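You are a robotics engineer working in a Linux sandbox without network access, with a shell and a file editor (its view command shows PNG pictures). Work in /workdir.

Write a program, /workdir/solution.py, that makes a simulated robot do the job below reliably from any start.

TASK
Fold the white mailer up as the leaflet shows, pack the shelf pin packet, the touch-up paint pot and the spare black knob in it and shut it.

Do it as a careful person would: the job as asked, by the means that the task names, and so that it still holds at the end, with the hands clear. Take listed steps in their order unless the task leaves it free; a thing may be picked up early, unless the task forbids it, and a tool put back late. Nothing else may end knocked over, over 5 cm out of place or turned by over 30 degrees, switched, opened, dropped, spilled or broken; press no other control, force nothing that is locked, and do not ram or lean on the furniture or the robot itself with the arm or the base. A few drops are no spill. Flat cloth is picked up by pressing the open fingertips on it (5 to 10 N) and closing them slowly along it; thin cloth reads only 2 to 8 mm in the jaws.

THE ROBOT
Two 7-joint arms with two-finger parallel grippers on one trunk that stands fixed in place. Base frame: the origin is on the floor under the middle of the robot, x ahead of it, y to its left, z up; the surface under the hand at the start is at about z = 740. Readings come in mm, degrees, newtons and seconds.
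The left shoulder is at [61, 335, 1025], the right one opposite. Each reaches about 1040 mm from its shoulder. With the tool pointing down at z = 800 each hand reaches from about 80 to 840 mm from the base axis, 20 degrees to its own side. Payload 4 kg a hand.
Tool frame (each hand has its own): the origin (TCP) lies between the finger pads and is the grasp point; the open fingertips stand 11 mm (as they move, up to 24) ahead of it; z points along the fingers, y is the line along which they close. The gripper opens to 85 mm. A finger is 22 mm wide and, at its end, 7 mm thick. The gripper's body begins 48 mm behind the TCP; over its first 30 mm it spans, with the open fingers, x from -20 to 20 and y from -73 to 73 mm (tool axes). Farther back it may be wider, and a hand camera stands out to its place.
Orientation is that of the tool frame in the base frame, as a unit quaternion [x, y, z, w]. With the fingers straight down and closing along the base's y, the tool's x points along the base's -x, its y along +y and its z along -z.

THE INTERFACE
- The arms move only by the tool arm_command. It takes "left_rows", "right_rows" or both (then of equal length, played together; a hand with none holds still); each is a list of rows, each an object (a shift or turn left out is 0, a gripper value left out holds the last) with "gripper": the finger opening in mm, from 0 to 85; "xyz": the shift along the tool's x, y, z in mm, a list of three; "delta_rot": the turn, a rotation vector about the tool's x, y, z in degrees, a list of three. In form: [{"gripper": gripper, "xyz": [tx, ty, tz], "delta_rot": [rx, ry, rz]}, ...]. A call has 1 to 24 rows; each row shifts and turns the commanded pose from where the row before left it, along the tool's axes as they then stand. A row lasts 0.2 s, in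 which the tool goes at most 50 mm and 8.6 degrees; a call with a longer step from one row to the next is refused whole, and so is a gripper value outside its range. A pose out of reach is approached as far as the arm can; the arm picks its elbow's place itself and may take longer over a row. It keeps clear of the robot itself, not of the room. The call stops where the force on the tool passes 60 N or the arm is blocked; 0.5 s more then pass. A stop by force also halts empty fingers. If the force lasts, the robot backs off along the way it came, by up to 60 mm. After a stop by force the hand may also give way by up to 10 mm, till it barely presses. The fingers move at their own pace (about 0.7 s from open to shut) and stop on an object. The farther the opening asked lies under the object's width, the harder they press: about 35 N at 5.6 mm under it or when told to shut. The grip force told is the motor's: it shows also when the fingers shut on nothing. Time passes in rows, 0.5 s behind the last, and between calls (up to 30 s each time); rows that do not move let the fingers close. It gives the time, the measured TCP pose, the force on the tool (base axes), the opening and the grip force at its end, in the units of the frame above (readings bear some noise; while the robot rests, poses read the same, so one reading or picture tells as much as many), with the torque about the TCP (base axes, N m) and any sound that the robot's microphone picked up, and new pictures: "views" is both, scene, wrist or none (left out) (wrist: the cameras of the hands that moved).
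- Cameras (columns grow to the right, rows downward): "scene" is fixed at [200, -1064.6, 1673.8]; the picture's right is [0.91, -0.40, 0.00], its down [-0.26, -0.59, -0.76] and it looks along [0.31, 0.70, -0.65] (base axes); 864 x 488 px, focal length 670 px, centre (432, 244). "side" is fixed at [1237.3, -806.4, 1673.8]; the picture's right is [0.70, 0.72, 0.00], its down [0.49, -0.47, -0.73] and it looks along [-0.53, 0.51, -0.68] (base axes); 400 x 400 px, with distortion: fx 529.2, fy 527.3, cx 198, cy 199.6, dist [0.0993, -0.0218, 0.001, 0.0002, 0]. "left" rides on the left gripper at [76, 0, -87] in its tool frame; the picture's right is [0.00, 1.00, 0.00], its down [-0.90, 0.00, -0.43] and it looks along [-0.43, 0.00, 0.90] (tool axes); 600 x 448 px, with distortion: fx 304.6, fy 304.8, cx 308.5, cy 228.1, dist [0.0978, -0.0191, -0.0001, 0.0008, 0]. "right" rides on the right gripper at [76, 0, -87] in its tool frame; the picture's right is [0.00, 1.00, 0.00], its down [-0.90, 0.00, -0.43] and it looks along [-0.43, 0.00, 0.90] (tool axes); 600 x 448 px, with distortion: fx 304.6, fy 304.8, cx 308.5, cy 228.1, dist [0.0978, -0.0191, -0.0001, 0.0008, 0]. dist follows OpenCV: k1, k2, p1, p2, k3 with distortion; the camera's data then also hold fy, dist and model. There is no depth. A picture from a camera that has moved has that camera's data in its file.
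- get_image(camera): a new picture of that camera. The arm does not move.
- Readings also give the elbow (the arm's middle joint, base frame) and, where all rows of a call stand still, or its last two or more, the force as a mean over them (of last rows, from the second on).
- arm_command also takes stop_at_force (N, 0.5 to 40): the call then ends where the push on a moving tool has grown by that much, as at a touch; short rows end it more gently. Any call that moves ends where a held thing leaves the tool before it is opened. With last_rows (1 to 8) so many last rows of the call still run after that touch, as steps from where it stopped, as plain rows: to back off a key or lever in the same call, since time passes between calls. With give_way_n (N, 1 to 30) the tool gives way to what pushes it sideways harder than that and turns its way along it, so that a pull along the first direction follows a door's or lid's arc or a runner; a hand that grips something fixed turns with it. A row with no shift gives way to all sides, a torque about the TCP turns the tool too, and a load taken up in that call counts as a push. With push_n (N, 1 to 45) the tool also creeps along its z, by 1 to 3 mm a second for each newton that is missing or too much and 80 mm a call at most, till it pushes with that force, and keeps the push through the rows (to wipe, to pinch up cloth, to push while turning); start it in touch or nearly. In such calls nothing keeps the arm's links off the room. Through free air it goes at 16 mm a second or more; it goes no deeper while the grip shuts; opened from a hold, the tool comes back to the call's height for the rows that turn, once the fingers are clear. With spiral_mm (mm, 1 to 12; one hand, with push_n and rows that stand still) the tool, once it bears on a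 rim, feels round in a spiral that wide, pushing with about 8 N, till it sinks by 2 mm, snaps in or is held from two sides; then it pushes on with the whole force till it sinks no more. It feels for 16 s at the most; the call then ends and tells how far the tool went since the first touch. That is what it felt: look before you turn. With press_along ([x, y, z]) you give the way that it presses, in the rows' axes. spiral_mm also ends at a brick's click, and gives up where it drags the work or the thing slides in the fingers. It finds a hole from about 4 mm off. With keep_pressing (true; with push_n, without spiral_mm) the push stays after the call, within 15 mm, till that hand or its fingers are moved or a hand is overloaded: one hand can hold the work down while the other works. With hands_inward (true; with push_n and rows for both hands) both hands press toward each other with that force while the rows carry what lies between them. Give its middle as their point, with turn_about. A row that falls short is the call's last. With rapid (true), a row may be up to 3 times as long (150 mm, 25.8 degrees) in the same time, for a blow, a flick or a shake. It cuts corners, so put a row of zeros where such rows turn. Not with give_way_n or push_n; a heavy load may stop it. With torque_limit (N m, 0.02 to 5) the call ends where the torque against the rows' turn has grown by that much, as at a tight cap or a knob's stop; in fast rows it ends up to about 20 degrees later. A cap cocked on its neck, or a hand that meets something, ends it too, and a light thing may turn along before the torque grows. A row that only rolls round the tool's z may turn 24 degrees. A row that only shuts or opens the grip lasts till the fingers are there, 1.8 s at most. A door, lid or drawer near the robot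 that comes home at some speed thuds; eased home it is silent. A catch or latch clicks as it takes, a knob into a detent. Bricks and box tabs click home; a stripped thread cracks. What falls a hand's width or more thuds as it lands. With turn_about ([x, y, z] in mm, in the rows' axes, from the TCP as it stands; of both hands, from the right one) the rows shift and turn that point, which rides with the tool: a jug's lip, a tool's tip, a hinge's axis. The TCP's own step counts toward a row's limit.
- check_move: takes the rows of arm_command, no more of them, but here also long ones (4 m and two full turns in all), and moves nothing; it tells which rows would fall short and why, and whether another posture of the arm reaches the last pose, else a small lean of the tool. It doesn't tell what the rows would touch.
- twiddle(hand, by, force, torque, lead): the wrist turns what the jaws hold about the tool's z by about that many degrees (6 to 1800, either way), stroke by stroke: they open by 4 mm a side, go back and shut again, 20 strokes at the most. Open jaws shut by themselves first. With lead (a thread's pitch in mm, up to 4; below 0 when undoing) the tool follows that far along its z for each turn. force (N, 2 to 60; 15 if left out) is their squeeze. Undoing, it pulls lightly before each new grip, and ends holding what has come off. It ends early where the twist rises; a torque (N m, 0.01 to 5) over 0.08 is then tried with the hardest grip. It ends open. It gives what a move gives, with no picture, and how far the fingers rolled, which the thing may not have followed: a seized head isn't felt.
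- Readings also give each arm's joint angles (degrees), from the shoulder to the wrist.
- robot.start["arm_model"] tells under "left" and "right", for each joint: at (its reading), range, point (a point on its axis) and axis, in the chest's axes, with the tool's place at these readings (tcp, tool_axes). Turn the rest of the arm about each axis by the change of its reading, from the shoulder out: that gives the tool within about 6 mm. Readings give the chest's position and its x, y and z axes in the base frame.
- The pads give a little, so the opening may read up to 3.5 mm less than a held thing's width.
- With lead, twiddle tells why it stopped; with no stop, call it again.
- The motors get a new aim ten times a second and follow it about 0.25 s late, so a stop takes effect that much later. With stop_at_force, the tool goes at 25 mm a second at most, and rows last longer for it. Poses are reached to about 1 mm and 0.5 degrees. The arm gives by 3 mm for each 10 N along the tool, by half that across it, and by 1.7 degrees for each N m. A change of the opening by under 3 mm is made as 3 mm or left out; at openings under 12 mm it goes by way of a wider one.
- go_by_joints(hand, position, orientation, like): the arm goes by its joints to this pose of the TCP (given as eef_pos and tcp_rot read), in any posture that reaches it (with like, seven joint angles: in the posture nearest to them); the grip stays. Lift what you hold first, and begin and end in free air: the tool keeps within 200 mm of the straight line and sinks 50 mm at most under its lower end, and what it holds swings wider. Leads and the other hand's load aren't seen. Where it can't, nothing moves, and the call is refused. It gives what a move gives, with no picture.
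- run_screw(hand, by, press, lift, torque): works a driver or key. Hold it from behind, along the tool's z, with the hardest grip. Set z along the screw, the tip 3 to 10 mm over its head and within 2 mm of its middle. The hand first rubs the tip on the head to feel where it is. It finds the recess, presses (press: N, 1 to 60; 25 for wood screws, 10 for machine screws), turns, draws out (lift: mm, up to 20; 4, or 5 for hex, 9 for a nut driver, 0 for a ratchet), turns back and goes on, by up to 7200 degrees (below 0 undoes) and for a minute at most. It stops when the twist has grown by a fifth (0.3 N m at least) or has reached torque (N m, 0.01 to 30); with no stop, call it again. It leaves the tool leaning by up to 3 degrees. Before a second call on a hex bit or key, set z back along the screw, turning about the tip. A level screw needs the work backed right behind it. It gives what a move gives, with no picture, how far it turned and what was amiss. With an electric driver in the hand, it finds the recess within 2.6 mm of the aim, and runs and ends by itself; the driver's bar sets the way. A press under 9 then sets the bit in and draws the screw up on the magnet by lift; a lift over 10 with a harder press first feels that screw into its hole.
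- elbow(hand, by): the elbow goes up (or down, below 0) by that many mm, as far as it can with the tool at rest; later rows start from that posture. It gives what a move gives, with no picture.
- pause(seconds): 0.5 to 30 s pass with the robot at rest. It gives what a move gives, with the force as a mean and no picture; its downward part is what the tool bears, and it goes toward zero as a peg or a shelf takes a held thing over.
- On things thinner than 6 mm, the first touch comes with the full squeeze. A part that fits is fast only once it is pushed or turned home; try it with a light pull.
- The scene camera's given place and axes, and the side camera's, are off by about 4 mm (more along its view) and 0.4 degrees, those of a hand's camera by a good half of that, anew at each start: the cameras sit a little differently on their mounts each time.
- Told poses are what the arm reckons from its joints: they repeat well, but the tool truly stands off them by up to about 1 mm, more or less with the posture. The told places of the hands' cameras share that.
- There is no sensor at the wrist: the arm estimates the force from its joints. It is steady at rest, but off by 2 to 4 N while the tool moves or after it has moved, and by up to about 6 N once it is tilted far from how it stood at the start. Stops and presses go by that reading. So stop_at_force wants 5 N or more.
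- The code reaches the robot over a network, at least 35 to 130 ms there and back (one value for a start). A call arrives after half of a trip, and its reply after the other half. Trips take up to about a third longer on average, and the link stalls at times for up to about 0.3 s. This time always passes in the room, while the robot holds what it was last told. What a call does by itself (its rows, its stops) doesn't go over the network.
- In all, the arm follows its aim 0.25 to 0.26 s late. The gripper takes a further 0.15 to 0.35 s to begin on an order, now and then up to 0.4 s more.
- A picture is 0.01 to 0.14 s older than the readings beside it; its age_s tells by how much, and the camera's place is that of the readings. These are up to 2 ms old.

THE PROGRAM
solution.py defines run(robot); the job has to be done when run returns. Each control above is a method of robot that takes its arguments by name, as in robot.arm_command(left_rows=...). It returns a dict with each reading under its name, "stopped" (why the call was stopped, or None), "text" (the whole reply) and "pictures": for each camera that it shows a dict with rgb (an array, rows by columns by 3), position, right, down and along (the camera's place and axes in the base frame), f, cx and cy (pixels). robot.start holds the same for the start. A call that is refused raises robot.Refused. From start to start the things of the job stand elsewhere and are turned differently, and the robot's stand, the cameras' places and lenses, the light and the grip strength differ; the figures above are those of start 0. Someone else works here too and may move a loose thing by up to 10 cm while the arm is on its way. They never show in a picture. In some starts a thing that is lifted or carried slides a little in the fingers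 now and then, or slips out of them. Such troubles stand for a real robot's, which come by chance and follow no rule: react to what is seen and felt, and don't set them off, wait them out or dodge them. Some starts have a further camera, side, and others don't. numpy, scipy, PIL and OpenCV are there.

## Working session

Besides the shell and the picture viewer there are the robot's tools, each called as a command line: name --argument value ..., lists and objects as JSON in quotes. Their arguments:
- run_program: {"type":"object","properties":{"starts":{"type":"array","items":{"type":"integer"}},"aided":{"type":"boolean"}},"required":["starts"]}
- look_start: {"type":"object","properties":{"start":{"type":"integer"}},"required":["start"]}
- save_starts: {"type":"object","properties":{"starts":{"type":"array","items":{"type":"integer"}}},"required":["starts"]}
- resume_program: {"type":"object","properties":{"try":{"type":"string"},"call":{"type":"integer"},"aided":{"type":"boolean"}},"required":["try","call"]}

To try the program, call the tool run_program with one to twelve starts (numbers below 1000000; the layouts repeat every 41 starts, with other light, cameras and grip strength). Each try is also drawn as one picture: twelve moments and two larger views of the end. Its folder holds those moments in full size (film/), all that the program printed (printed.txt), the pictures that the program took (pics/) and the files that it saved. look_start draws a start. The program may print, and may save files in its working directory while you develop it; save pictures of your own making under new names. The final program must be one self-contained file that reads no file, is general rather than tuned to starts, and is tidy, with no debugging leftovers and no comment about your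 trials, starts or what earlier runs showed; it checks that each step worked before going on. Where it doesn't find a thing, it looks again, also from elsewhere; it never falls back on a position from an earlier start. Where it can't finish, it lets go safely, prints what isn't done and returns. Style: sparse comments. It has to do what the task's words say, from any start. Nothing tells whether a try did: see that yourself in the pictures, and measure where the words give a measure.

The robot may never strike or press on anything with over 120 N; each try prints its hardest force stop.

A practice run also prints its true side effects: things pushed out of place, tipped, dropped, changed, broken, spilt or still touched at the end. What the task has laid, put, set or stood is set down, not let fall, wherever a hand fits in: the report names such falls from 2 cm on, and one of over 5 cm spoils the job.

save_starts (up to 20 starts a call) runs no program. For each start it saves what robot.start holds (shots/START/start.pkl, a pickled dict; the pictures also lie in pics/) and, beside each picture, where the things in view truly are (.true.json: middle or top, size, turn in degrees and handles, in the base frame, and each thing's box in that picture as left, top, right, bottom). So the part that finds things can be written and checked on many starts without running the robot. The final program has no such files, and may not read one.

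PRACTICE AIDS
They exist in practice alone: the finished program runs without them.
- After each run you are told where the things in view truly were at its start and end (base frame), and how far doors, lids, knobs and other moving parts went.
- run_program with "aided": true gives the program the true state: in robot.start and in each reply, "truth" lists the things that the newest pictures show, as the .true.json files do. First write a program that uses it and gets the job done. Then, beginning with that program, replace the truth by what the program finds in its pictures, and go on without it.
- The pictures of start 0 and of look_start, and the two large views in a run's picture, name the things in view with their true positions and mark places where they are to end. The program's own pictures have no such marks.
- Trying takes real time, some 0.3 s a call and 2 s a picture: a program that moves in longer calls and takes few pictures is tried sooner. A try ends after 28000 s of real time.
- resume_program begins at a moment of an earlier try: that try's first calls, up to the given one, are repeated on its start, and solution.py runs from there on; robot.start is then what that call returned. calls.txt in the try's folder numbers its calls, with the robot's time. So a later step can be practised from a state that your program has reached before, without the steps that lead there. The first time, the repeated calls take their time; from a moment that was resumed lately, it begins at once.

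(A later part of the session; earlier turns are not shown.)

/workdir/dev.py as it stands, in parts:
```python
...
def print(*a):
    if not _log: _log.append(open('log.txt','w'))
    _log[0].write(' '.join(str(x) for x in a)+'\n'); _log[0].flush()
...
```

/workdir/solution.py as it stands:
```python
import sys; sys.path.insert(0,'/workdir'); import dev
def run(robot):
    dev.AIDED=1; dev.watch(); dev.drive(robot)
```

run_program --starts '[31,33,37,39,40,10]' --aided true

```text
start 31: the program ran to its end; ended at 1234 s after 515 calls; force stops 0; side effects: none; picture: runs/130_start31/film.png
truly, at the start (base frame, mm): white mailer middle [540.0, -305.0, 742.0], turned -170.0 degrees; shelf pin packet middle [598.0, 39.0, 750.0], turned 113.0 degrees; white mailer inside top [541.0, -309.0, 743.0], turned -170.0 degrees; touch-up paint pot middle [512.0, -121.0, 755.0], turned 61.0 degrees; spare black knob middle [678.0, -31.0, 752.0], turned -165.0 degrees; white mailer right back ear middle [447.0, -407.0, 742.0], turned to -0.0 degrees (shut 90.0, open 0.0); white mailer right lid wing middle [473.0, -491.0, 743.0], turned to 0.1 degrees (shut 90.0, open 0.0); white mailer back wall middle [555.0, -389.0, 742.0], turned to 0.3 degrees (shut 90.0, open 0.0); white mailer right outer wall middle [424.0, -325.0, 742.0], turned to 0.0 degrees (shut 90.0, open 0.0); white mailer lid middle [570.0, -472.0, 743.0], turned to 0.3 degrees (shut 90.0, open 0.0); white mailer right wall top middle [392.0, -331.0, 742.0], turned to -0.0 degrees (shut 90.0, open 0.0); white mailer right inner wall middle [360.0, -337.0, 742.0], turned to -0.0 degrees (shut 90.0, open 0.0); white mailer tuck flap middle [584.0, -552.0, 744.0], turned to -0.0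 degrees (shut 90.0, open 0.0); white mailer right front ear middle [417.0, -240.0, 742.0], turned to -0.0 degrees (shut 90.0, open 0.0); white mailer left lid wing middle [667.0, -456.0, 743.0], turned to -0.0 degrees (shut 90.0, open 0.0); white mailer left back ear middle [663.0, -369.0, 742.0], turned to -0.0 degrees (shut 90.0, open 0.0)
truly, at the end (base frame, mm): white mailer middle [488.0, -71.0, 741.0], turned -180.0 degrees; shelf pin packet middle [487.0, -97.0, 753.0], turned 90.0 degrees; white mailer inside top [488.0, -75.0, 743.0], turned -180.0 degrees; touch-up paint pot middle [515.0, -51.0, 758.0], turned 63.0 degrees; spare black knob middle [462.0, -51.0, 755.0], turned -166.0 degrees; green cloth middle [576.0, -699.0, 741.0], its own corners [[415.0, -889.0, 741.0], [720.0, -888.0, 741.0], [726.0, -523.0, 741.0], [422.0, -524.0, 741.0]], 100% lying open
truly, parts that move: white mailer right back ear turns from 90 (shut) to 0 (open) degrees: -0 at the start, -46.4 to 156.8 on the way, 89.5 at the end; white mailer right lid wing turns from 90 (shut) to 0 (open) degrees: 0.1 at the start, -14.9 to 164.4 on the way, 96.4 at the end; white mailer back wall turns from 90 (shut) to 0 (open) degrees: 0.3 at the start, -0 to 152.6 on the way, 90.9 at the end; white mailer right outer wall turns from 90 (shut) to 0 (open) degrees: 0 at the start, -1.1 to 90.5 on the way, 89.5 at the end; white mailer lid turns from 90 (shut) to 0 (open) degrees: 0.3 at the start, -4.2 to 91.5 on the way, 91.5 at the end; white mailer right wall top turns from 90 (shut) to 0 (open) degrees: -0 at the start, -0 to 98.8 on the way, 92 at the end; white mailer right inner wall turns from 90 (shut) to 0 (open) degrees: -0 at the start, -0 to 109 on the way, 87.3 at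 the end; white mailer tuck flap turns from 90 (shut) to 0 (open) degrees: -0 at the start, -0.1 to 112 on the way, 88.1 at the end

start 33: the program ran to its end; ended at 1221 s after 519 calls; force stops 0; side effects: none; picture: runs/130_start33/film.png
truly, at the start (base frame, mm): white mailer middle [518.0, -203.0, 742.0], turned -135.0 degrees; shelf pin packet middle [682.0, 18.0, 750.0], turned -165.0 degrees; white mailer inside top [521.0, -206.0, 744.0], turned -135.0 degrees; touch-up paint pot middle [531.0, 161.0, 755.0], turned 120.0 degrees; spare black knob middle [682.0, 165.0, 752.0], turned 179.0 degrees; white mailer right outer wall middle [435.0, -287.0, 742.0], turned to -0.2 degrees (shut 90.0, open 0.0); white mailer right wall top middle [412.0, -310.0, 743.0], turned to -0.0 degrees (shut 90.0, open 0.0); white mailer right back ear middle [501.0, -341.0, 743.0], turned to -0.0 degrees (shut 90.0, open 0.0); white mailer back wall middle [579.0, -264.0, 742.0], turned to 0.3 degrees (shut 90.0, open 0.0); white mailer right front ear middle [381.0, -221.0, 742.0], turned to -0.0 degrees (shut 90.0, open 0.0); white mailer right inner wall middle [389.0, -333.0, 743.0], turned to -0.0 degrees (shut 90.0, open 0.0); white mailer front wall middle [458.0, -143.0, 742.0], turned to 0.1 degrees (shut 90.0, open 0.0); white mailer right lid wing middle [570.0, -394.0, 743.0], turned to 0.1 degrees (shut 90.0, open 0.0); white mailer lid middle [639.0, -323.0, 743.0], turned to 0.0 degrees (shut 90.0, open 0.0); white mailer left outer wall middle [602.0, -120.0, 742.0], turned to 0.3 degrees (shut 90.0, open 0.0); white mailer left back ear middle [656.0, -185.0, 742.0], turned to 0.0 degrees (shut 90.0, open 0.0)
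truly, at the end (base frame, mm): white mailer middle [506.0, -53.0, 741.0], turned -180.0 degrees; shelf pin packet middle [504.0, -79.0, 753.0], turned -180.0 degrees; white mailer inside top [506.0, -57.0, 743.0], turned -180.0 degrees; touch-up paint pot middle [532.0, -33.0, 758.0], turned 120.0 degrees; spare black knob middle [479.0, -36.0, 755.0], turned 149.0 degrees; green cloth middle [577.0, -548.0, 741.0], its own corners [[414.0, -737.0, 741.0], [720.0, -737.0, 741.0], [727.0, -374.0, 741.0], [426.0, -375.0, 741.0]], 100% lying open; filler tub middle [505.0, -797.0, 761.0], turned -90.0 degrees; stain bottle middle [593.0, -797.0, 773.0], turned -90.0 degrees; roller sleeve middle [675.0, -797.0, 778.0], turned 90.0 degrees
truly, parts that move: white mailer right outer wall turns from 90 (shut) to 0 (open) degrees: -0.2 at the start, -0.3 to 90.5 on the way, 89.5 at the end; white mailer right wall top turns from 90 (shut) to 0 (open) degrees: -0 at the start, -0 to 99.1 on the way, 92.1 at the end; white mailer right back ear turns from 90 (shut) to 0 (open) degrees: -0 at the start, -42.8 to 162.2 on the way, 89.5 at the end; white mailer back wall turns from 90 (shut) to 0 (open) degrees: 0.3 at the start, -0.1 to 151.6 on the way, 90.9 at the end; white mailer right front ear turns from 90 (shut) to 0 (open) degrees: -0 at the start, -44.3 to 153.3 on the way, 89.5 at the end; white mailer right inner wall turns from 90 (shut) to 0 (open) degrees: -0 at the start, -0 to 109.4 on the way, 87.2 at the end; white mailer front wall turns from 90 (shut) to 0 (open) degrees: 0.1 at the start, -0 to 150.8 on the way, 89.5 at the end; white mailer right lid wing turns from 90 (shut) to 0 (open) degrees: 0.1 at the start, -15.6 to 162.6 on the way, 96.1 at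 the end

start 37: the program ran to its end; ended at 1286 s after 547 calls; force stops 0; side effects: none; picture: runs/130_start37/film.png
truly, at the start (base frame, mm): white mailer middle [434.0, -57.0, 741.0], turned -95.0 degrees; shelf pin packet middle [411.0, 217.0, 750.0], turned 0.0 degrees; white mailer inside top [438.0, -57.0, 743.0], turned -95.0 degrees; touch-up paint pot middle [600.0, 260.0, 755.0], turned 3.0 degrees; spare black knob middle [552.0, 141.0, 752.0], turned -170.0 degrees; white mailer right back ear middle [509.0, -173.0, 741.0], turned to 0.0 degrees (shut 90.0, open 0.0); white mailer back wall middle [520.0, -64.0, 741.0], turned to -0.0 degrees (shut 90.0, open 0.0); white mailer right lid wing middle [596.0, -169.0, 741.0], turned to 0.0 degrees (shut 90.0, open 0.0); white mailer lid middle [604.0, -71.0, 741.0], turned to -0.0 degrees (shut 90.0, open 0.0); white mailer right outer wall middle [424.0, -174.0, 741.0], turned to -0.0 degrees (shut 90.0, open 0.0); white mailer right wall top middle [421.0, -207.0, 741.0], turned to 0.0 degrees (shut 90.0, open 0.0); white mailer right inner wall middle [419.0, -239.0, 741.0], turned to 0.0 degrees (shut 90.0, open 0.0); white mailer tuck flap middle [684.0, -77.0, 741.0], turned to -0.0 degrees (shut 90.0, open 0.0); white mailer left back ear middle [527.0, 46.0, 741.0], turned to 0.0 degrees (shut 90.0, open 0.0); white mailer right front ear middle [340.0, -159.0, 741.0], turned to -0.0 degrees (shut 90.0, open 0.0); white mailer left lid wing middle [613.0, 28.0, 741.0], turned to 0.0 degrees (shut 90.0, open 0.0)
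truly, at the end (base frame, mm): white mailer middle [476.0, -75.0, 741.0], turned -180.0 degrees; shelf pin packet middle [478.0, -100.0, 753.0], turned 1.0 degrees; white mailer inside top [476.0, -79.0, 743.0], turned -180.0 degrees; touch-up paint pot middle [501.0, -53.0, 758.0], turned -27.0 degrees; spare black knob middle [449.0, -55.0, 755.0], turned -170.0 degrees; green cloth middle [526.0, -499.0, 741.0], its own corners [[365.0, -689.0, 741.0], [670.0, -688.0, 741.0], [676.0, -323.0, 741.0], [372.0, -324.0, 741.0]], 100% lying open; stain bottle middle [543.0, -747.0, 773.0], turned -90.0 degrees; roller sleeve middle [625.0, -747.0, 778.0], turned 90.0 degrees; filler tub middle [455.0, -747.0, 761.0], turned -90.0 degrees
truly, parts that move: white mailer right back ear turns from 90 (shut) to 0 (open) degrees: 0 at the start, -47.3 to 159.8 on the way, 89.5 at the end; white mailer back wall turns from 90 (shut) to 0 (open) degrees: -0 at the start, -0 to 152.8 on the way, 90.9 at the end; white mailer right lid wing turns from 90 (shut) to 0 (open) degrees: 0 at the start, -15.7 to 160.9 on the way, 94.4 at the end; white mailer lid turns from 90 (shut) to 0 (open) degrees: -0 at the start, -4.8 to 91.5 on the way, 91.5 at the end; white mailer right outer wall turns from 90 (shut) to 0 (open) degrees: -0 at the start, -1.1 to 90.5 on the way, 89.5 at the end; white mailer right wall top turns from 90 (shut) to 0 (open) degrees: 0 at the start, 0 to 99.2 on the way, 92.6 at the end; white mailer right inner wall turns from 90 (shut) to 0 (open) degrees: 0 at the start, 0 to 109.1 on the way, 86.7 at the end; white mailer tuck flap turns from 90 (shut) to 0 (open) degrees: -0 at the start, -0.4 to 108.2 on the way, 88.1 at the end

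start 39: the program ran to its end; ended at 1222 s after 496 calls; force stops 0; side effects: none; picture: runs/130_start39/film.png
truly, at the start (base frame, mm): white mailer middle [468.0, -244.0, 741.0], turned -61.0 degrees; shelf pin packet middle [669.0, 19.0, 750.0], turned 114.0 degrees; white mailer inside top [472.0, -242.0, 743.0], turned -61.0 degrees; touch-up paint pot middle [518.0, 51.0, 755.0], turned 169.0 degrees; spare black knob middle [447.0, -7.0, 752.0], turned -106.0 degrees; white mailer front wall middle [394.0, -287.0, 741.0], turned to 0.0 degrees (shut 90.0, open 0.0); white mailer right front ear middle [449.0, -382.0, 741.0], turned to -0.0 degrees (shut 90.0, open 0.0); white mailer right outer wall middle [526.0, -347.0, 741.0], turned to -0.0 degrees (shut 90.0, open 0.0); white mailer right wall top middle [543.0, -376.0, 741.0], turned to 0.0 degrees (shut 90.0, open 0.0); white mailer left inner wall middle [378.0, -85.0, 741.0], turned to 0.0 degrees (shut 90.0, open 0.0); white mailer back wall middle [543.0, -202.0, 741.0], turned to -0.0 degrees (shut 90.0, open 0.0); white mailer left back ear middle [488.0, -107.0, 741.0], turned to 0.0 degrees (shut 90.0, open 0.0); white mailer right inner wall middle [559.0, -404.0, 741.0], turned to 0.0 degrees (shut 90.0, open 0.0); white mailer left lid wing middle [569.0, -74.0, 741.0], turned to 0.0 degrees (shut 90.0, open 0.0); white mailer right back ear middle [596.0, -298.0, 741.0], turned to 0.0 degrees (shut 90.0, open 0.0); white mailer left front ear middle [341.0, -190.0, 741.0], turned to -0.0 degrees (shut 90.0, open 0.0)
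truly, at the end (base frame, mm): white mailer middle [460.0, -77.0, 741.0], turned -180.0 degrees; shelf pin packet middle [456.0, -105.0, 753.0], turned 1.0 degrees; white mailer inside top [460.0, -81.0, 743.0], turned -180.0 degrees; touch-up paint pot middle [484.0, -56.0, 758.0], turned 169.0 degrees; spare black knob middle [431.0, -58.0, 755.0], turned -105.0 degrees; green cloth middle [526.0, -699.0, 741.0], its own corners [[365.0, -889.0, 741.0], [670.0, -887.0, 741.0], [677.0, -522.0, 741.0], [371.0, -524.0, 741.0]], 100% lying open
truly, parts that move: white mailer front wall turns from 90 (shut) to 0 (open) degrees: 0 at the start, 0 to 148.7 on the way, 89.4 at the end; white mailer right front ear turns from 90 (shut) to 0 (open) degrees: -0 at the start, -35.9 to 157.9 on the way, 89.5 at the end; white mailer right outer wall turns from 90 (shut) to 0 (open) degrees: -0 at the start, -0.9 to 90.5 on the way, 89.5 at the end; white mailer right wall top turns from 90 (shut) to 0 (open) degrees: 0 at the start, 0 to 99.2 on the way, 90.8 at the end; white mailer left inner wall turns from 90 (shut) to 0 (open) degrees: 0 at the start, 0 to 109.2 on the way, 88.7 at the end; white mailer back wall turns from 90 (shut) to 0 (open) degrees: -0 at the start, -0.1 to 151.7 on the way, 90.9 at the end; white mailer left back ear turns from 90 (shut) to 0 (open) degrees: 0 at the start, -42.9 to 153.4 on the way, 89.5 at the end; white mailer right inner wall turns from 90 (shut) to 0 (open) degrees: 0 at the start, 0 to 109.8 on the way, 88.5 at the end

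start 40: the program ran to its end; ended at 1136 s after 480 calls; force stops 0; side effects: none; picture: runs/130_start40/film.png
truly, at the start (base frame, mm): white mailer middle [533.0, -40.0, 742.0], turned -171.0 degrees; shelf pin packet middle [641.0, 225.0, 750.0], turned -46.0 degrees; white mailer inside top [534.0, -44.0, 743.0], turned -171.0 degrees; touch-up paint pot middle [665.0, 158.0, 755.0], turned 95.0 degrees; spare black knob middle [477.0, 122.0, 752.0], turned -82.0 degrees; white mailer back wall middle [547.0, -125.0, 742.0], turned to 0.2 degrees (shut 90.0, open 0.0); white mailer lid middle [561.0, -208.0, 742.0], turned to 0.4 degrees (shut 90.0, open 0.0); white mailer right back ear middle [439.0, -141.0, 742.0], turned to -0.0 degrees (shut 90.0, open 0.0); white mailer right lid wing middle [463.0, -225.0, 742.0], turned to -0.0 degrees (shut 90.0, open 0.0); white mailer left back ear middle [655.0, -106.0, 742.0], turned to -0.0 degrees (shut 90.0, open 0.0); white mailer right outer wall middle [417.0, -59.0, 742.0], turned to -0.0 degrees (shut 90.0, open 0.0); white mailer left lid wing middle [658.0, -193.0, 742.0], turned to -0.0 degrees (shut 90.0, open 0.0); white mailer right wall top middle [384.0, -64.0, 741.0], turned to 0.0 degrees (shut 90.0, open 0.0); white mailer left outer wall middle [650.0, -21.0, 742.0], turned to -0.0 degrees (shut 90.0, open 0.0); white mailer tuck flap middle [574.0, -288.0, 743.0], turned to 0.1 degrees (shut 90.0, open 0.0); white mailer front wall middle [520.0, 44.0, 742.0], turned to -0.0 degrees (shut 90.0, open 0.0)
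truly, at the end (base frame, mm): white mailer middle [523.0, -40.0, 741.0], turned 180.0 degrees; shelf pin packet middle [520.0, -65.0, 753.0], turned -90.0 degrees; white mailer inside top [523.0, -44.0, 743.0], turned 180.0 degrees; touch-up paint pot middle [547.0, -20.0, 758.0], turned 95.0 degrees; spare black knob middle [493.0, -20.0, 755.0], turned -83.0 degrees; green cloth middle [576.0, -499.0, 741.0], its own corners [[415.0, -689.0, 741.0], [720.0, -687.0, 741.0], [725.0, -322.0, 741.0], [422.0, -325.0, 741.0]], 100% lying open; filler tub middle [505.0, -747.0, 761.0], turned -90.0 degrees; stain bottle middle [593.0, -747.0, 773.0], turned -90.0 degrees
truly, parts that move: white mailer back wall turns from 90 (shut) to 0 (open) degrees: 0.2 at the start, -0.1 to 153.3 on the way, 90.9 at the end; white mailer lid turns from 90 (shut) to 0 (open) degrees: 0.4 at the start, -5 to 91.5 on the way, 91.5 at the end; white mailer right back ear turns from 90 (shut) to 0 (open) degrees: -0 at the start, -49 to 158.6 on the way, 89.5 at the end; white mailer right lid wing turns from 90 (shut) to 0 (open) degrees: -0 at the start, -15.9 to 161.8 on the way, 95.6 at the end; white mailer left back ear turns from 90 (shut) to 0 (open) degrees: -0 at the start, -49 to 156.9 on the way, 89.5 at the end; white mailer right outer wall turns from 90 (shut) to 0 (open) degrees: -0 at the start, -0.3 to 90.5 on the way, 89.5 at the end; white mailer left lid wing turns from 90 (shut) to 0 (open) degrees: -0 at the start, -16.3 to 160 on the way, 94.1 at the end; white mailer right wall top turns from 90 (shut) to 0 (open) degrees: 0 at the start, 0 to 99.3 on the way, 90.8 at the end

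start 10: the program ran to its end; ended at 1235 s after 512 calls; force stops 0; side effects: none; picture: runs/130_start10/film.png
truly, at the start (base frame, mm): white mailer middle [553.0, -133.0, 741.0], turned -87.0 degrees; shelf pin packet middle [664.0, 83.0, 750.0], turned -127.0 degrees; white mailer inside top [557.0, -133.0, 743.0], turned -87.0 degrees; touch-up paint pot middle [491.0, 134.0, 755.0], turned 175.0 degrees; spare black knob middle [757.0, 144.0, 752.0], turned 74.0 degrees; white mailer left inner wall middle [544.0, 49.0, 741.0], turned to 0.0 degrees (shut 90.0, open 0.0); white mailer front wall middle [468.0, -138.0, 741.0], turned to 0.0 degrees (shut 90.0, open 0.0); white mailer left wall top middle [545.0, 17.0, 741.0], turned to 0.0 degrees (shut 90.0, open 0.0); white mailer right front ear middle [474.0, -248.0, 741.0], turned to -0.0 degrees (shut 90.0, open 0.0); white mailer left front ear middle [463.0, -28.0, 741.0], turned to -0.0 degrees (shut 90.0, open 0.0); white mailer left outer wall middle [547.0, -16.0, 741.0], turned to -0.0 degrees (shut 90.0, open 0.0); white mailer right outer wall middle [559.0, -251.0, 741.0], turned to -0.0 degrees (shut 90.0, open 0.0); white mailer right wall top middle [561.0, -284.0, 741.0], turned to 0.0 degrees (shut 90.0, open 0.0); white mailer left back ear middle [632.0, -19.0, 741.0], turned to 0.0 degrees (shut 90.0, open 0.0); white mailer back wall middle [639.0, -129.0, 741.0], turned to -0.0 degrees (shut 90.0, open 0.0); white mailer right inner wall middle [563.0, -316.0, 741.0], turned to 0.0 degrees (shut 90.0, open 0.0)
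truly, at the end (base frame, mm): white mailer middle [555.0, -4.0, 741.0], turned 180.0 degrees; shelf pin packet middle [555.0, -32.0, 753.0], turned 90.0 degrees; white mailer inside top [555.0, -8.0, 743.0], turned 180.0 degrees; touch-up paint pot middle [581.0, 16.0, 758.0], turned 172.0 degrees; spare black knob middle [528.0, 15.0, 755.0], turned -61.0 degrees; green cloth middle [626.0, -599.0, 741.0], its own corners [[465.0, -789.0, 741.0], [770.0, -788.0, 741.0], [776.0, -422.0, 741.0], [472.0, -425.0, 741.0]], 100% lying open
truly, parts that move: white mailer left inner wall turns from 90 (shut) to 0 (open) degrees: 0 at the start, 0 to 108.9 on the way, 89.5 at the end; white mailer front wall turns from 90 (shut) to 0 (open) degrees: 0 at the start, 0 to 132 on the way, 89.5 at the end; white mailer left wall top turns from 90 (shut) to 0 (open) degrees: 0 at the start, 0 to 98.7 on the way, 89.8 at the end; white mailer right front ear turns from 90 (shut) to 0 (open) degrees: -0 at the start, -1.4 to 155.9 on the way, 89.5 at the end; white mailer left front ear turns from 90 (shut) to 0 (open) degrees: -0 at the start, -0 to 157.2 on the way, 89.5 at the end; white mailer left outer wall turns from 90 (shut) to 0 (open) degrees: -0 at the start, -0 to 90.5 on the way, 89.5 at the end; white mailer right outer wall turns from 90 (shut) to 0 (open) degrees: -0 at the start, -0.2 to 90.5 on the way, 89.5 at the end; white mailer right wall top turns from 90 (shut) to 0 (open) degrees: 0 at the start, 0 to 99.1 on the way, 91.5 at the end
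```

```bash
cd /workdir && ./S 130
```

```text
== 130_start10 drags 3 changed [0, 2961, 1902, 1166]
#85 stands 596,-104,-177 q0.95 front=77 | err [-0.9  0.   0.5] fw=77
#278 is_locked 523,-188,90 q0.94 o-=85 | err [-0.9  4.3  0.1] bw=88 Lbe=90 Liw=89 Low=90 Lwt=90
#356 stands 510,-271,89 q0.99 w+=79 | err [-1.6  1.  -0.6] Rlidwing=95
DONE 510
END w-=97
== 130_start31 drags 1 changed [0, 2905, 0, 1990, 1215]
   set aside paint pot
While trying to pack the paint pot: the paint pot is not between the fingers
DONE 513
END w+=96
== 130_start33 drags 2 changed [0, 2961, 2027, 1290]
   J#24 look/travel right [ 381. -307. 1060.] [ 30.  10. -17.] [-109   23 -124  112   16   63   10]
   set aside shelf pin packet
DONE 517
END w+=96
== 130_start37 drags 2 changed [0, 2992, 1971, 1365]
   J#24 look/travel right [ 381. -307. 1060.] [ 30.  10. -17.] [-108   23 -124  112   16   63   11]
While trying to lock the side wall on the right: the card is caught
#258 is_locked 512,-95,90 q0.93 o-=0 | err [-0.2  0.9 -0.1] 
DONE 545
END
== 130_start39 drags 4 changed [0, 3123, 1946, 1278]
DONE 494
END w+=98
== 130_start40 drags 1 changed [0, 2999, 1924, 1313]
   J#24 look/travel right [ 381. -307. 1060.] [ 30.  10. -17.] [-109   23 -124  112   16   63   11]
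DONE 478
END w+=96
```

```bash
cd /workdir && sed -n 1,60p runs/130_start37/log.txt | cut -c1-170 | grep -n -B4 -A6 "caught"; sed -n 240,256p runs/130_start37/calls.txt | cut -c1-200; sed -n 1,14p runs/130_start10/log.txt | cut -c1-170
```

```text
12-#189 ready_side 529,-100,90 q0.97 e+-=-23 e++=-26 | err [ 0.7 -0.6 -0.1] 
13-#207 ready_side 529,-100,90 q0.95 e+-=92 e++=92 | err [ 0.8  0.5 -0.1] Rbe=95 Rfe=94
14-#216 ears_are_in 529,-99,90 q0.95 e+-=92 e++=92 | err [0.8 0.8 0. ] 
15-#230 ready_side 511,-100,90 q0.97 e--=92 e-+=92 | err [0.4 0.1 0.1] 
16:While trying to lock the side wall on the right: the card is caught
17-#258 is_locked 512,-95,90 q0.93 o-=0 | err [-0.2  0.9 -0.1] 
18-#279 ready_side 513,-101,90 q0.97 e--=92 e-+=92 | err [ 0.6  0.2 -0. ] 
19-   note #305 side_wall/lock_wall ['heard: click, click']
20-#320 is_locked 512,-101,90 q0.94 o-=90 | err [-1.1 -0.1 -0.5] bw=88 Liw=88 Llidwing=-3 Low=90 Lwt=91
21-#333 ready_side 510,-209,90 q0.91 e+-=92 e++=92 | err [ 0.5 -0.6  0. ] Lfe=90
22-   note #359 side_wall/lock_wall ['heard: click, click']
240 596.8 s arm_command
241 600.1 s arm_command
242 601.2 s arm_command
243 607.0 s arm_command
244 608.7 s arm_command
245 610.6 s arm_command
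246 612.2 s arm_command
247 613.7 s arm_command
248 614.9 s arm_command
249 616.6 s arm_command
250 617.8 s arm_command
251 619.7 s arm_command
252 622.2 s arm_command
253 624.4 s go_by_joints
254 627.7 s go_by_joints
255 631.1 s arm_command
256 632.2 s pause
#16 survey near 428 552,-133,-87 q0.98 | err [-0.7  0.2 -0.1] 
    {'shelf pin packet': array([664.,  85.]), 'paint pot': array([490., 134.]), 'black knob': array([755., 145.])}
#27 lay_out 570,-136,-133 q0.96 | err [-1.   0.3 -0. ] 
#39 lay_out 593,-100,-167 q0.97 | err [-1.2 -0.3 -0.1] 
#51 lay_out 592,-87,-178 q0.90 | err [-0.9 -0.5 -0.3] 
#85 stands 596,-104,-177 q0.95 front=77 | err [-0.9  0.   0.5] fw=77
#97 back_wall 595,-86,-179 q0.76 | err [-0.2 -0.5 -0.2] 
#137 stands 597,-78,-177 q0.90 back=92 | err [-0.1  1.   0.2] bw=95 fw=70 Lbe=-36 Rbe=-36
#152 ready_side 545,-154,90 q0.88 e--=25 e-+=-37 | err [-1.6 -0.9 -0.1] bw=88 fw=90
#172 ready_side 546,-153,90 q0.93 e--=92 e-+=92 | err [-1.3 -0.3 -0.1] bw=84 Lbe=93 Lfe=93
#181 ears_are_in 544,-152,91 q0.89 e--=92 e-+=92 | err [-0.9  0.1  0.1] fw=78
#194 ready_side 516,-209,90 q0.80 e+-=1 e++=-24 | err [-0.8  1.  -0.3] fw=90
#212 ready_side 516,-209,90 q1.00 e+-=92 e++=92 | err [-0.8  0.8 -0.2] Rbe=94 Rfe=92
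#222 ears_are_in 515,-210,89 q0.90 e+-=92 e++=92 | err [-0.2  0.5 -0.2] fw=78
```

```bash
cd /workdir && ./B && awk 'length>124' solution.py | wc -l && grep -nE "truth|import dev|open\(|pickle|imwrite|start [0-9]" solution.py; cp solution.py tmp/solution_131.py; cp -r src tmp/src_131; python -c "
print([(s,s%41) for s in (1001,1005,1010,1013,1017,1020,1026,1030,1033,1038,1043,1049)])"
```

```text
unused globals {'run', 'rim'}
unread attrs set()
unknown self attrs set()
1673 solution.py
0
[(1001, 17), (1005, 21), (1010, 26), (1013, 29), (1017, 33), (1020, 36), (1026, 1), (1030, 5), (1033, 8), (1038, 13), (1043, 18), (1049, 24)]
```

run_program --starts '[1000,1001,1002,1003,1004,1005,1006,1007,1008,1009,1010,1011]' --aided false

```text
start 1000: the program ran to its end; ended at 1164 s after 468 calls; force stops 0; side effects: none; picture: runs/131_start1000/film.png
truly, at the start (base frame, mm): white mailer middle [492.0, -115.0, 741.0], turned -99.0 degrees; shelf pin packet middle [487.0, 152.0, 750.0], turned 124.0 degrees; white mailer inside top [496.0, -116.0, 743.0], turned -99.0 degrees; touch-up paint pot middle [735.0, 50.0, 755.0], turned -33.0 degrees; spare black knob middle [630.0, 142.0, 752.0], turned 153.0 degrees; white mailer left inner wall middle [520.0, 66.0, 741.0], turned to 0.0 degrees (shut 90.0, open 0.0); white mailer left wall top middle [515.0, 34.0, 741.0], turned to 0.0 degrees (shut 90.0, open 0.0); white mailer left outer wall middle [510.0, 2.0, 741.0], turned to -0.0 degrees (shut 90.0, open 0.0); white mailer left front ear middle [425.0, 6.0, 741.0], turned to -0.0 degrees (shut 90.0, open 0.0); white mailer left back ear middle [593.0, -19.0, 741.0], turned to 0.0 degrees (shut 90.0, open 0.0); white mailer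 front wall middle [408.0, -102.0, 741.0], turned to 0.0 degrees (shut 90.0, open 0.0); white mailer right front ear middle [392.0, -211.0, 741.0], turned to -0.0 degrees (shut 90.0, open 0.0); white mailer right outer wall middle [475.0, -232.0, 741.0], turned to -0.0 degrees (shut 90.0, open 0.0); white mailer right wall top middle [470.0, -264.0, 741.0], turned to 0.0 degrees (shut 90.0, open 0.0); white mailer back wall middle [578.0, -128.0, 741.0], turned to -0.0 degrees (shut 90.0, open 0.0); white mailer right inner wall middle [465.0, -296.0, 741.0], turned to 0.0 degrees (shut 90.0, open 0.0)
truly, at the end (base frame, mm): white mailer middle [506.0, -56.0, 741.0], turned 180.0 degrees; shelf pin packet middle [507.0, -84.0, 753.0], turned 90.0 degrees; white mailer inside top [506.0, -60.0, 743.0], turned 180.0 degrees; touch-up paint pot middle [531.0, -39.0, 758.0], turned -63.0 degrees; spare black knob middle [474.0, -37.0, 755.0], turned 153.0 degrees; green cloth middle [576.0, -599.0, 741.0], its own corners [[415.0, -789.0, 741.0], [720.0, -787.0, 741.0], [727.0, -422.0, 741.0], [421.0, -424.0, 741.0]], 100% lying open
truly, parts that move: white mailer left inner wall turns from 90 (shut) to 0 (open) degrees: 0 at the start, 0 to 110 on the way, 88.8 at the end; white mailer left wall top turns from 90 (shut) to 0 (open) degrees: 0 at the start, 0 to 95.7 on the way, 90.5 at the end; white mailer left outer wall turns from 90 (shut) to 0 (open) degrees: -0 at the start, -0 to 90.6 on the way, 89.5 at the end; white mailer left front ear turns from 90 (shut) to 0 (open) degrees: -0 at the start, -45.1 to 163.8 on the way, 89.5 at the end; white mailer left back ear turns from 90 (shut) to 0 (open) degrees: 0 at the start, -47.9 to 155.9 on the way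, 89.5 at the end; white mailer front wall turns from 90 (shut) to 0 (open) degrees: 0 at the start, 0 to 151 on the way, 89.4 at the end; white mailer right front ear turns from 90 (shut) to 0 (open) degrees: -0 at the start, -45.1 to 158.3 on the way, 89.5 at the end; white mailer right outer wall turns from 90 (shut) to 0 (open) degrees: -0 at the start, -0.2 to 90.5 on the way, 89.5 at the end
The mailer is folded, packed and shut.

start 1001: the program ran to its end; ended at 1198 s after 461 calls; force stops 0; side effects: none; picture: runs/131_start1001/film.png
truly, at the start (base frame, mm): white mailer middle [612.0, -31.0, 741.0], turned -180.0 degrees; shelf pin packet middle [455.0, 154.0, 750.0], turned -17.0 degrees; white mailer inside top [612.0, -35.0, 743.0], turned -180.0 degrees; touch-up paint pot middle [424.0, 92.0, 755.0], turned 14.0 degrees; spare black knob middle [631.0, 155.0, 752.0], turned -131.0 degrees; white mailer right lid wing middle [514.0, -202.0, 741.0], turned to 0.0 degrees (shut 90.0, open 0.0); white mailer right back ear middle [502.0, -116.0, 741.0], turned to 0.0 degrees (shut 90.0, open 0.0); white mailer lid middle [612.0, -201.0, 741.0], turned to -0.0 degrees (shut 90.0, open 0.0); white mailer back wall middle [612.0, -117.0, 741.0], turned to -0.0 degrees (shut 90.0, open 0.0); white mailer tuck flap middle [613.0, -282.0, 741.0], turned to -0.0 degrees (shut 90.0, open 0.0); white mailer right outer wall middle [494.0, -31.0, 741.0], turned to -0.0 degrees (shut 90.0, open 0.0); white mailer right wall top middle [461.0, -31.0, 741.0], turned to 0.0 degrees (shut 90.0, open 0.0); white mailer right inner wall middle [429.0, -31.0, 741.0], turned to 0.0 degrees (shut 90.0, open 0.0); white mailer left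 lid wing middle [711.0, -202.0, 741.0], turned to 0.0 degrees (shut 90.0, open 0.0); white mailer left back ear middle [722.0, -115.0, 741.0], turned to 0.0 degrees (shut 90.0, open 0.0); white mailer right front ear middle [502.0, 54.0, 741.0], turned to -0.0 degrees (shut 90.0, open 0.0)
truly, at the end (base frame, mm): white mailer middle [506.0, -59.0, 741.0], turned 180.0 degrees; shelf pin packet middle [503.0, -85.0, 753.0], turned -1.0 degrees; white mailer inside top [506.0, -63.0, 743.0], turned 180.0 degrees; touch-up paint pot middle [530.0, -40.0, 758.0], turned 12.0 degrees; spare black knob middle [476.0, -40.0, 755.0], turned -133.0 degrees; green cloth middle [576.0, -599.0, 741.0], its own corners [[415.0, -789.0, 741.0], [720.0, -788.0, 741.0], [726.0, -423.0, 741.0], [421.0, -424.0, 741.0]], 100% lying open
truly, parts that move: white mailer right lid wing turns from 90 (shut) to 0 (open) degrees: 0 at the start, -15.1 to 162.6 on the way, 96.1 at the end; white mailer right back ear turns from 90 (shut) to 0 (open) degrees: 0 at the start, -48.4 to 156.1 on the way, 89.5 at the end; white mailer lid turns from 90 (shut) to 0 (open) degrees: -0 at the start, -2.9 to 91.3 on the way, 91.3 at the end; white mailer back wall turns from 90 (shut) to 0 (open) degrees: -0 at the start, -0 to 153.1 on the way, 91.1 at the end; white mailer tuck flap turns from 90 (shut) to 0 (open) degrees: -0 at the start, -0.2 to 112.6 on the way, 88.2 at the end; white mailer right outer wall turns from 90 (shut) to 0 (open) degrees: -0 at the start, -0.8 to 90.5 on the way, 89.5 at the end; white mailer right wall top turns from 90 (shut) to 0 (open) degrees: 0 at the start, -0.1 to 99.2 on the way, 91.2 at the end; white mailer right inner wall turns from 90 (shut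) to 0 (open) degrees: 0 at the start, 0 to 108.9 on the way, 88.1 at the end
The mailer is folded, packed and shut.

start 1002: the program ran to its end; ended at 1161 s after 455 calls; force stops 0; side effects: none; picture: runs/131_start1002/film.png
truly, at the start (base frame, mm): white mailer middle [561.0, -133.0, 741.0], turned -61.0 degrees; shelf pin packet middle [654.0, 114.0, 750.0], turned -67.0 degrees; white mailer inside top [564.0, -131.0, 743.0], turned -61.0 degrees; touch-up paint pot middle [441.0, 112.0, 755.0], turned 32.0 degrees; spare black knob middle [588.0, 77.0, 752.0], turned 115.0 degrees; white mailer front wall middle [486.0, -175.0, 741.0], turned to 0.0 degrees (shut 90.0, open 0.0); white mailer right front ear middle [541.0, -270.0, 741.0], turned to -0.0 degrees (shut 90.0, open 0.0); white mailer right outer wall middle [619.0, -236.0, 741.0], turned to -0.0 degrees (shut 90.0, open 0.0); white mailer left front ear middle [433.0, -79.0, 741.0], turned to -0.0 degrees (shut 90.0, open 0.0); white mailer left outer wall middle [503.0, -30.0, 741.0], turned to -0.0 degrees (shut 90.0, open 0.0); white mailer back wall middle [636.0, -91.0, 741.0], turned to -0.0 degrees (shut 90.0, open 0.0); white mailer right wall top middle [635.0, -265.0, 741.0], turned to 0.0 degrees (shut 90.0, open 0.0); white mailer right back ear middle [688.0, -187.0, 741.0], turned to 0.0 degrees (shut 90.0, open 0.0); white mailer left wall top middle [487.0, -1.0, 741.0], turned to 0.0 degrees (shut 90.0, open 0.0); white mailer right inner wall middle [650.0, -293.0, 741.0], turned to 0.0 degrees (shut 90.0, open 0.0); white mailer left back ear middle [581.0, 4.0, 741.0], turned to 0.0 degrees (shut 90.0, open 0.0)
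truly, at the end (base frame, mm): white mailer middle [509.0, -50.0, 741.0], turned 180.0 degrees; shelf pin packet middle [509.0, -76.0, 753.0], turned -180.0 degrees; white mailer inside top [509.0, -54.0, 743.0], turned 180.0 degrees; touch-up paint pot middle [534.0, -31.0, 758.0], turned 32.0 degrees; spare black knob middle [478.0, -31.0, 755.0], turned 116.0 degrees; green cloth middle [576.0, -649.0, 741.0], its own corners [[415.0, -839.0, 741.0], [720.0, -837.0, 741.0], [727.0, -472.0, 741.0], [421.0, -474.0, 741.0]], 100% lying open
truly, parts that move: white mailer front wall turns from 90 (shut) to 0 (open) degrees: 0 at the start, 0 to 150.1 on the way, 89.3 at the end; white mailer right front ear turns from 90 (shut) to 0 (open) degrees: -0 at the start, -41.7 to 157.3 on the way, 89.5 at the end; white mailer right outer wall turns from 90 (shut) to 0 (open) degrees: -0 at the start, -1.3 to 90.5 on the way, 89.5 at the end; white mailer left front ear turns from 90 (shut) to 0 (open) degrees: -0 at the start, -41.7 to 159.6 on the way, 89.5 at the end; white mailer left outer wall turns from 90 (shut) to 0 (open) degrees: -0 at the start, -0.1 to 90.6 on the way, 89.5 at the end; white mailer back wall turns from 90 (shut) to 0 (open) degrees: -0 at the start, -0.1 to 148 on the way, 90.9 at the end; white mailer right wall top turns from 90 (shut) to 0 (open) degrees: 0 at the start, -0.1 to 99.2 on the way, 92 at the end; white mailer right back ear turns from 90 (shut) to 0 (open) degrees: 0 at the start, -27.8 to 158.3 on the way, 89.5 at the end
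The mailer is folded, packed and shut.

start 1003: the program ran to its end; ended at 1210 s after 479 calls; force stops 0; side effects: none; picture: runs/131_start1003/film.png
truly, at the start (base frame, mm): white mailer middle [568.0, -239.0, 742.0], turned -166.0 degrees; shelf pin packet middle [701.0, 44.0, 750.0], turned -133.0 degrees; white mailer inside top [569.0, -243.0, 743.0], turned -166.0 degrees; touch-up paint pot middle [486.0, 65.0, 755.0], turned -81.0 degrees; spare black knob middle [503.0, 11.0, 752.0], turned -100.0 degrees; white mailer right back ear middle [483.0, -349.0, 742.0], turned to -0.0 degrees (shut 90.0, open 0.0); white mailer right lid wing middle [515.0, -430.0, 743.0], turned to 0.0 degrees (shut 90.0, open 0.0); white mailer back wall middle [590.0, -323.0, 742.0], turned to 0.3 degrees (shut 90.0, open 0.0); white mailer lid middle [611.0, -405.0, 743.0], turned to 0.4 degrees (shut 90.0, open 0.0); white mailer right outer wall middle [454.0, -269.0, 742.0], turned to -0.0 degrees (shut 90.0, open 0.0); white mailer right wall top middle [422.0, -277.0, 742.0], turned to 0.0 degrees (shut 90.0, open 0.0); white mailer right inner wall middle [391.0, -285.0, 742.0], turned to 0.0 degrees (shut 90.0, open 0.0); white mailer tuck flap middle [630.0, -483.0, 744.0], turned to -0.0 degrees (shut 90.0, open 0.0); white mailer right front ear middle [441.0, -184.0, 742.0], turned to -0.0 degrees (shut 90.0, open 0.0); white mailer left lid wing middle [706.0, -381.0, 743.0], turned to -0.0 degrees (shut 90.0, open 0.0); white mailer left back ear middle [696.0, -294.0, 742.0], turned to -0.0 degrees (shut 90.0, open 0.0)
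truly, at the end (base frame, mm): white mailer middle [506.0, -56.0, 741.0], turned -180.0 degrees; shelf pin packet middle [506.0, -83.0, 753.0], turned -90.0 degrees; white mailer inside top [506.0, -60.0, 743.0], turned -180.0 degrees; touch-up paint pot middle [528.0, -37.0, 758.0], turned -81.0 degrees; spare black knob middle [475.0, -38.0, 755.0], turned -100.0 degrees; green cloth middle [576.0, -649.0, 741.0], its own corners [[414.0, -839.0, 741.0], [720.0, -838.0, 741.0], [727.0, -473.0, 741.0], [422.0, -474.0, 741.0]], 100% lying open
truly, parts that move: white mailer right back ear turns from 90 (shut) to 0 (open) degrees: -0 at the start, -41.4 to 161 on the way, 89.5 at the end; white mailer right lid wing turns from 90 (shut) to 0 (open) degrees: 0 at the start, -15.1 to 162.4 on the way, 96 at the end; white mailer back wall turns from 90 (shut) to 0 (open) degrees: 0.3 at the start, -0.1 to 151.3 on the way, 90.9 at the end; white mailer lid turns from 90 (shut) to 0 (open) degrees: 0.4 at the start, -3.8 to 91.5 on the way, 91.5 at the end; white mailer right outer wall turns from 90 (shut) to 0 (open) degrees: -0 at the start, -1.2 to 90.5 on the way, 89.5 at the end; white mailer right wall top turns from 90 (shut) to 0 (open) degrees: 0 at the start, -0.1 to 98.9 on the way, 92.5 at the end; white mailer right inner wall turns from 90 (shut) to 0 (open) degrees: 0 at the start, 0 to 109.3 on the way, 86.8 at the end; white mailer tuck flap turns from 90 (shut) to 0 (open) degrees: -0 at the start, -0.1 to 114.1 on the way, 88 at the end
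While trying to pack the shelf pin packet: stopped in row 10 (left hand): the held thing left the tool; the commanded pose is now the measured one
The mailer is folded, packed and shut.

start 1004: the program ran to its end; ended at 1250 s after 498 calls; force stops 0; side effects: none; picture: runs/131_start1004/film.png
truly, at the start (base frame, mm): white mailer middle [535.0, -126.0, 742.0], turned 156.0 degrees; shelf pin packet middle [500.0, 121.0, 750.0], turned 91.0 degrees; white mailer inside top [533.0, -130.0, 743.0], turned 156.0 degrees; touch-up paint pot middle [619.0, 157.0, 755.0], turned 63.0 degrees; spare black knob middle [429.0, 75.0, 752.0], turned 26.0 degrees; white mailer back wall middle [500.0, -205.0, 742.0], turned to 0.3 degrees (shut 90.0, open 0.0); white mailer lid middle [466.0, -282.0, 742.0], turned to 0.4 degrees (shut 90.0, open 0.0); white mailer left back ear middle [601.0, -248.0, 742.0], turned to -0.0 degrees (shut 90.0, open 0.0); white mailer right back ear middle [400.0, -159.0, 742.0], turned to -0.0 degrees (shut 90.0, open 0.0); white mailer left lid wing middle [556.0, -322.0, 743.0], turned to 0.2 degrees (shut 90.0, open 0.0); white mailer right lid wing middle [375.0, -243.0, 742.0], turned to -0.0 degrees (shut 90.0, open 0.0); white mailer left outer wall middle [643.0, -173.0, 742.0], turned to -0.0 degrees (shut 90.0, open 0.0); white mailer right front ear middle [468.0, -4.0, 741.0], turned to 0.0 degrees (shut 90.0, open 0.0); white mailer right outer wall middle [427.0, -78.0, 742.0], turned to 0.0 degrees (shut 90.0, open 0.0); white mailer tuck flap middle [434.0, -356.0, 743.0], turned to 0.0 degrees (shut 90.0, open 0.0); white mailer left wall top middle [673.0, -187.0, 742.0], turned to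 0.0 degrees (shut 90.0, open 0.0)
truly, at the end (base frame, mm): white mailer middle [512.0, -49.0, 741.0], turned -180.0 degrees; shelf pin packet middle [508.0, -76.0, 753.0], turned 90.0 degrees; white mailer inside top [512.0, -53.0, 743.0], turned -180.0 degrees; touch-up paint pot middle [537.0, -31.0, 758.0], turned 71.0 degrees; spare black knob middle [480.0, -34.0, 757.0], turned -74.0 degrees; green cloth middle [576.0, -549.0, 741.0], its own corners [[415.0, -739.0, 741.0], [720.0, -737.0, 741.0], [727.0, -372.0, 741.0], [421.0, -374.0, 741.0]], 100% lying open; filler tub middle [505.0, -797.0, 761.0], turned -90.0 degrees; stain bottle middle [593.0, -797.0, 773.0], turned -90.0 degrees; roller sleeve middle [675.0, -797.0, 778.0], turned 90.0 degrees
truly, parts that move: white mailer back wall turns from 90 (shut) to 0 (open) degrees: 0.3 at the start, -0.1 to 152.8 on the way, 90.9 at the end; white mailer lid turns from 90 (shut) to 0 (open) degrees: 0.4 at the start, -4.1 to 91.5 on the way, 91.5 at the end; white mailer left back ear turns from 90 (shut) to 0 (open) degrees: -0 at the start, -47.3 to 161 on the way, 89.5 at the end; white mailer right back ear turns from 90 (shut) to 0 (open) degrees: -0 at the start, -47.3 to 157 on the way, 89.5 at the end; white mailer left lid wing turns from 90 (shut) to 0 (open) degrees: 0.2 at the start, -15.5 to 153.6 on the way, 90.1 at the end; white mailer right lid wing turns from 90 (shut) to 0 (open) degrees: -0 at the start, -15.2 to 163.1 on the way, 96.5 at the end; white mailer left outer wall turns from 90 (shut) to 0 (open) degrees: -0 at the start, -0 to 90.5 on the way, 89.5 at the end; white mailer right front ear turns from 90 (shut) to 0 (open) degrees: 0 at the start, -41.6 to 161.2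 on the way, 89.5 at the end
While trying to pack the black knob: stopped in row 9 (left hand): the held thing left the tool; the commanded pose is now the measured one
The mailer is folded, packed and shut.

start 1005: the program ran to its end; ended at 1228 s after 477 calls; force stops 0; side effects: none; picture: runs/131_start1005/film.png
truly, at the start (base frame, mm): white mailer middle [522.0, -139.0, 741.0], turned 66.0 degrees; shelf pin packet middle [572.0, 147.0, 750.0], turned 124.0 degrees; white mailer inside top [519.0, -137.0, 743.0], turned 66.0 degrees; touch-up paint pot middle [666.0, 126.0, 755.0], turned -174.0 degrees; spare black knob middle [473.0, 82.0, 752.0], turned -77.0 degrees; white mailer left front ear middle [555.0, -274.0, 741.0], turned to -0.0 degrees (shut 90.0, open 0.0); white mailer left wall top middle [461.0, -277.0, 741.0], turned to 0.0 degrees (shut 90.0, open 0.0); white mailer left outer wall middle [474.0, -247.0, 741.0], turned to -0.0 degrees (shut 90.0, open 0.0); white mailer left inner wall middle [447.0, -306.0, 741.0], turned to 0.0 degrees (shut 90.0, open 0.0); white mailer left back ear middle [400.0, -205.0, 741.0], turned to 0.0 degrees (shut 90.0, open 0.0); white mailer front wall middle [600.0, -174.0, 741.0], turned to 0.0 degrees (shut 90.0, open 0.0); white mailer back wall middle [444.0, -104.0, 741.0], turned to -0.0 degrees (shut 90.0, open 0.0); white mailer right inner wall middle [597.0, 28.0, 741.0], turned to 0.0 degrees (shut 90.0, open 0.0); white mailer right lid wing middle [406.0, 21.0, 741.0], turned to 0.0 degrees (shut 90.0, open 0.0); white mailer right back ear middle [490.0, -4.0, 741.0], turned to 0.0 degrees (shut 90.0, open 0.0); white mailer left lid wing middle [326.0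, -159.0, 741.0], turned to 0.0 degrees (shut 90.0, open 0.0)
truly, at the end (base frame, mm): white mailer middle [480.0, -73.0, 741.0], turned -180.0 degrees; shelf pin packet middle [481.0, -98.0, 753.0], turned 90.0 degrees; white mailer inside top [480.0, -77.0, 743.0], turned -180.0 degrees; touch-up paint pot middle [511.0, -53.0, 758.0], turned -24.0 degrees; spare black knob middle [451.0, -55.0, 755.0], turned -79.0 degrees; green cloth middle [526.0, -599.0, 741.0], its own corners [[365.0, -789.0, 741.0], [670.0, -788.0, 741.0], [676.0, -423.0, 741.0], [372.0, -424.0, 741.0]], 100% lying open
truly, parts that move: white mailer left front ear turns from 90 (shut) to 0 (open) degrees: -0 at the start, -42.5 to 162.3 on the way, 89.5 at the end; white mailer left wall top turns from 90 (shut) to 0 (open) degrees: 0 at the start, 0 to 97.9 on the way, 90 at the end; white mailer left outer wall turns from 90 (shut) to 0 (open) degrees: -0 at the start, -0 to 90.6 on the way, 89.5 at the end; white mailer left inner wall turns from 90 (shut) to 0 (open) degrees: 0 at the start, 0 to 109.1 on the way, 89.3 at the end; white mailer left back ear turns from 90 (shut) to 0 (open) degrees: 0 at the start, -45.4 to 156.4 on the way, 89.5 at the end; white mailer front wall turns from 90 (shut) to 0 (open) degrees: 0 at the start, 0 to 150.3 on the way, 89.5 at the end; white mailer back wall turns from 90 (shut) to 0 (open) degrees: -0 at the start, -0.2 to 152.3 on the way, 90.9 at the end; white mailer right inner wall turns from 90 (shut) to 0 (open) degrees: 0 at the start, 0 to 109.2 on the way, 88.6 at the end
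The mailer is folded, packed and shut.

start 1006: the program ran to its end; ended at 1217 s after 476 calls; force stops 0; side effects: none; picture: runs/131_start1006/film.png
truly, at the start (base frame, mm): white mailer middle [536.0, -254.0, 741.0], turned 41.0 degrees; shelf pin packet middle [567.0, 62.0, 750.0], turned 27.0 degrees; white mailer inside top [533.0, -251.0, 743.0], turned 41.0 degrees; touch-up paint pot middle [443.0, 77.0, 755.0], turned -66.0 degrees; spare black knob middle [685.0, -21.0, 752.0], turned 101.0 degrees; white mailer left front ear middle [509.0, -390.0, 741.0], turned to -0.0 degrees (shut 90.0, open 0.0); white mailer left outer wall middle [447.0, -332.0, 741.0], turned to -0.0 degrees (shut 90.0, open 0.0); white mailer left wall top middle [423.0, -354.0, 741.0], turned to 0.0 degrees (shut 90.0, open 0.0); white mailer left inner wall middle [398.0, -375.0, 741.0], turned to 0.0 degrees (shut 90.0, open 0.0); white mailer front wall middle [592.0, -318.0, 741.0], turned to 0.0 degrees (shut 90.0, open 0.0); white mailer left back ear middle [397.0, -263.0, 741.0], turned to 0.0 degrees (shut 90.0, open 0.0); white mailer back wall middle [479.0, -189.0, 741.0], turned to -0.0 degrees (shut 90.0, open 0.0); white mailer right lid wing middle [496.0, -60.0, 741.0], turned to 0.0 degrees (shut 90.0, open 0.0); white mailer right front ear middle [674.0, -244.0, 741.0], turned to -0.0 degrees (shut 90.0, open 0.0); white mailer left lid wing middle [348.0, -191.0, 741.0], turned to 0.0 degrees (shut 90.0, open 0.0); white mailer right outer wall middle [624.0, -175.0, 741.0], turned to -0.0 degrees (shut 90.0, open 0.0)
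truly, at the end (base frame, mm): white mailer middle [468.0, -77.0, 741.0], turned 180.0 degrees; shelf pin packet middle [467.0, -104.0, 753.0], turned 0.0 degrees; white mailer inside top [468.0, -81.0, 743.0], turned 180.0 degrees; touch-up paint pot middle [495.0, -60.0, 758.0], turned -66.0 degrees; spare black knob middle [441.0, -55.0, 755.0], turned 100.0 degrees; green cloth middle [525.0, -649.0, 741.0], its own corners [[365.0, -839.0, 741.0], [670.0, -838.0, 741.0], [675.0, -473.0, 741.0], [372.0, -476.0, 741.0]], 100% lying open
truly, parts that move: white mailer left front ear turns from 90 (shut) to 0 (open) degrees: -0 at the start, -40 to 154.8 on the way, 89.5 at the end; white mailer left outer wall turns from 90 (shut) to 0 (open) degrees: -0 at the start, -0.1 to 90.5 on the way, 89.5 at the end; white mailer left wall top turns from 90 (shut) to 0 (open) degrees: 0 at the start, 0 to 95.6 on the way, 89.2 at the end; white mailer left inner wall turns from 90 (shut) to 0 (open) degrees: 0 at the start, 0 to 110.1 on the way, 90.1 at the end; white mailer front wall turns from 90 (shut) to 0 (open) degrees: 0 at the start, 0 to 149.7 on the way, 89.5 at the end; white mailer left back ear turns from 90 (shut) to 0 (open) degrees: 0 at the start, -13 to 157.9 on the way, 89.5 at the end; white mailer back wall turns from 90 (shut) to 0 (open) degrees: -0 at the start, -0.1 to 148.1 on the way, 90.9 at the end; white mailer right lid wing turns from 90 (shut) to 0 (open) degrees: 0 at the start, -15.6 to 166.1 on the way, 98.3 at the end
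The mailer is folded, packed and shut.

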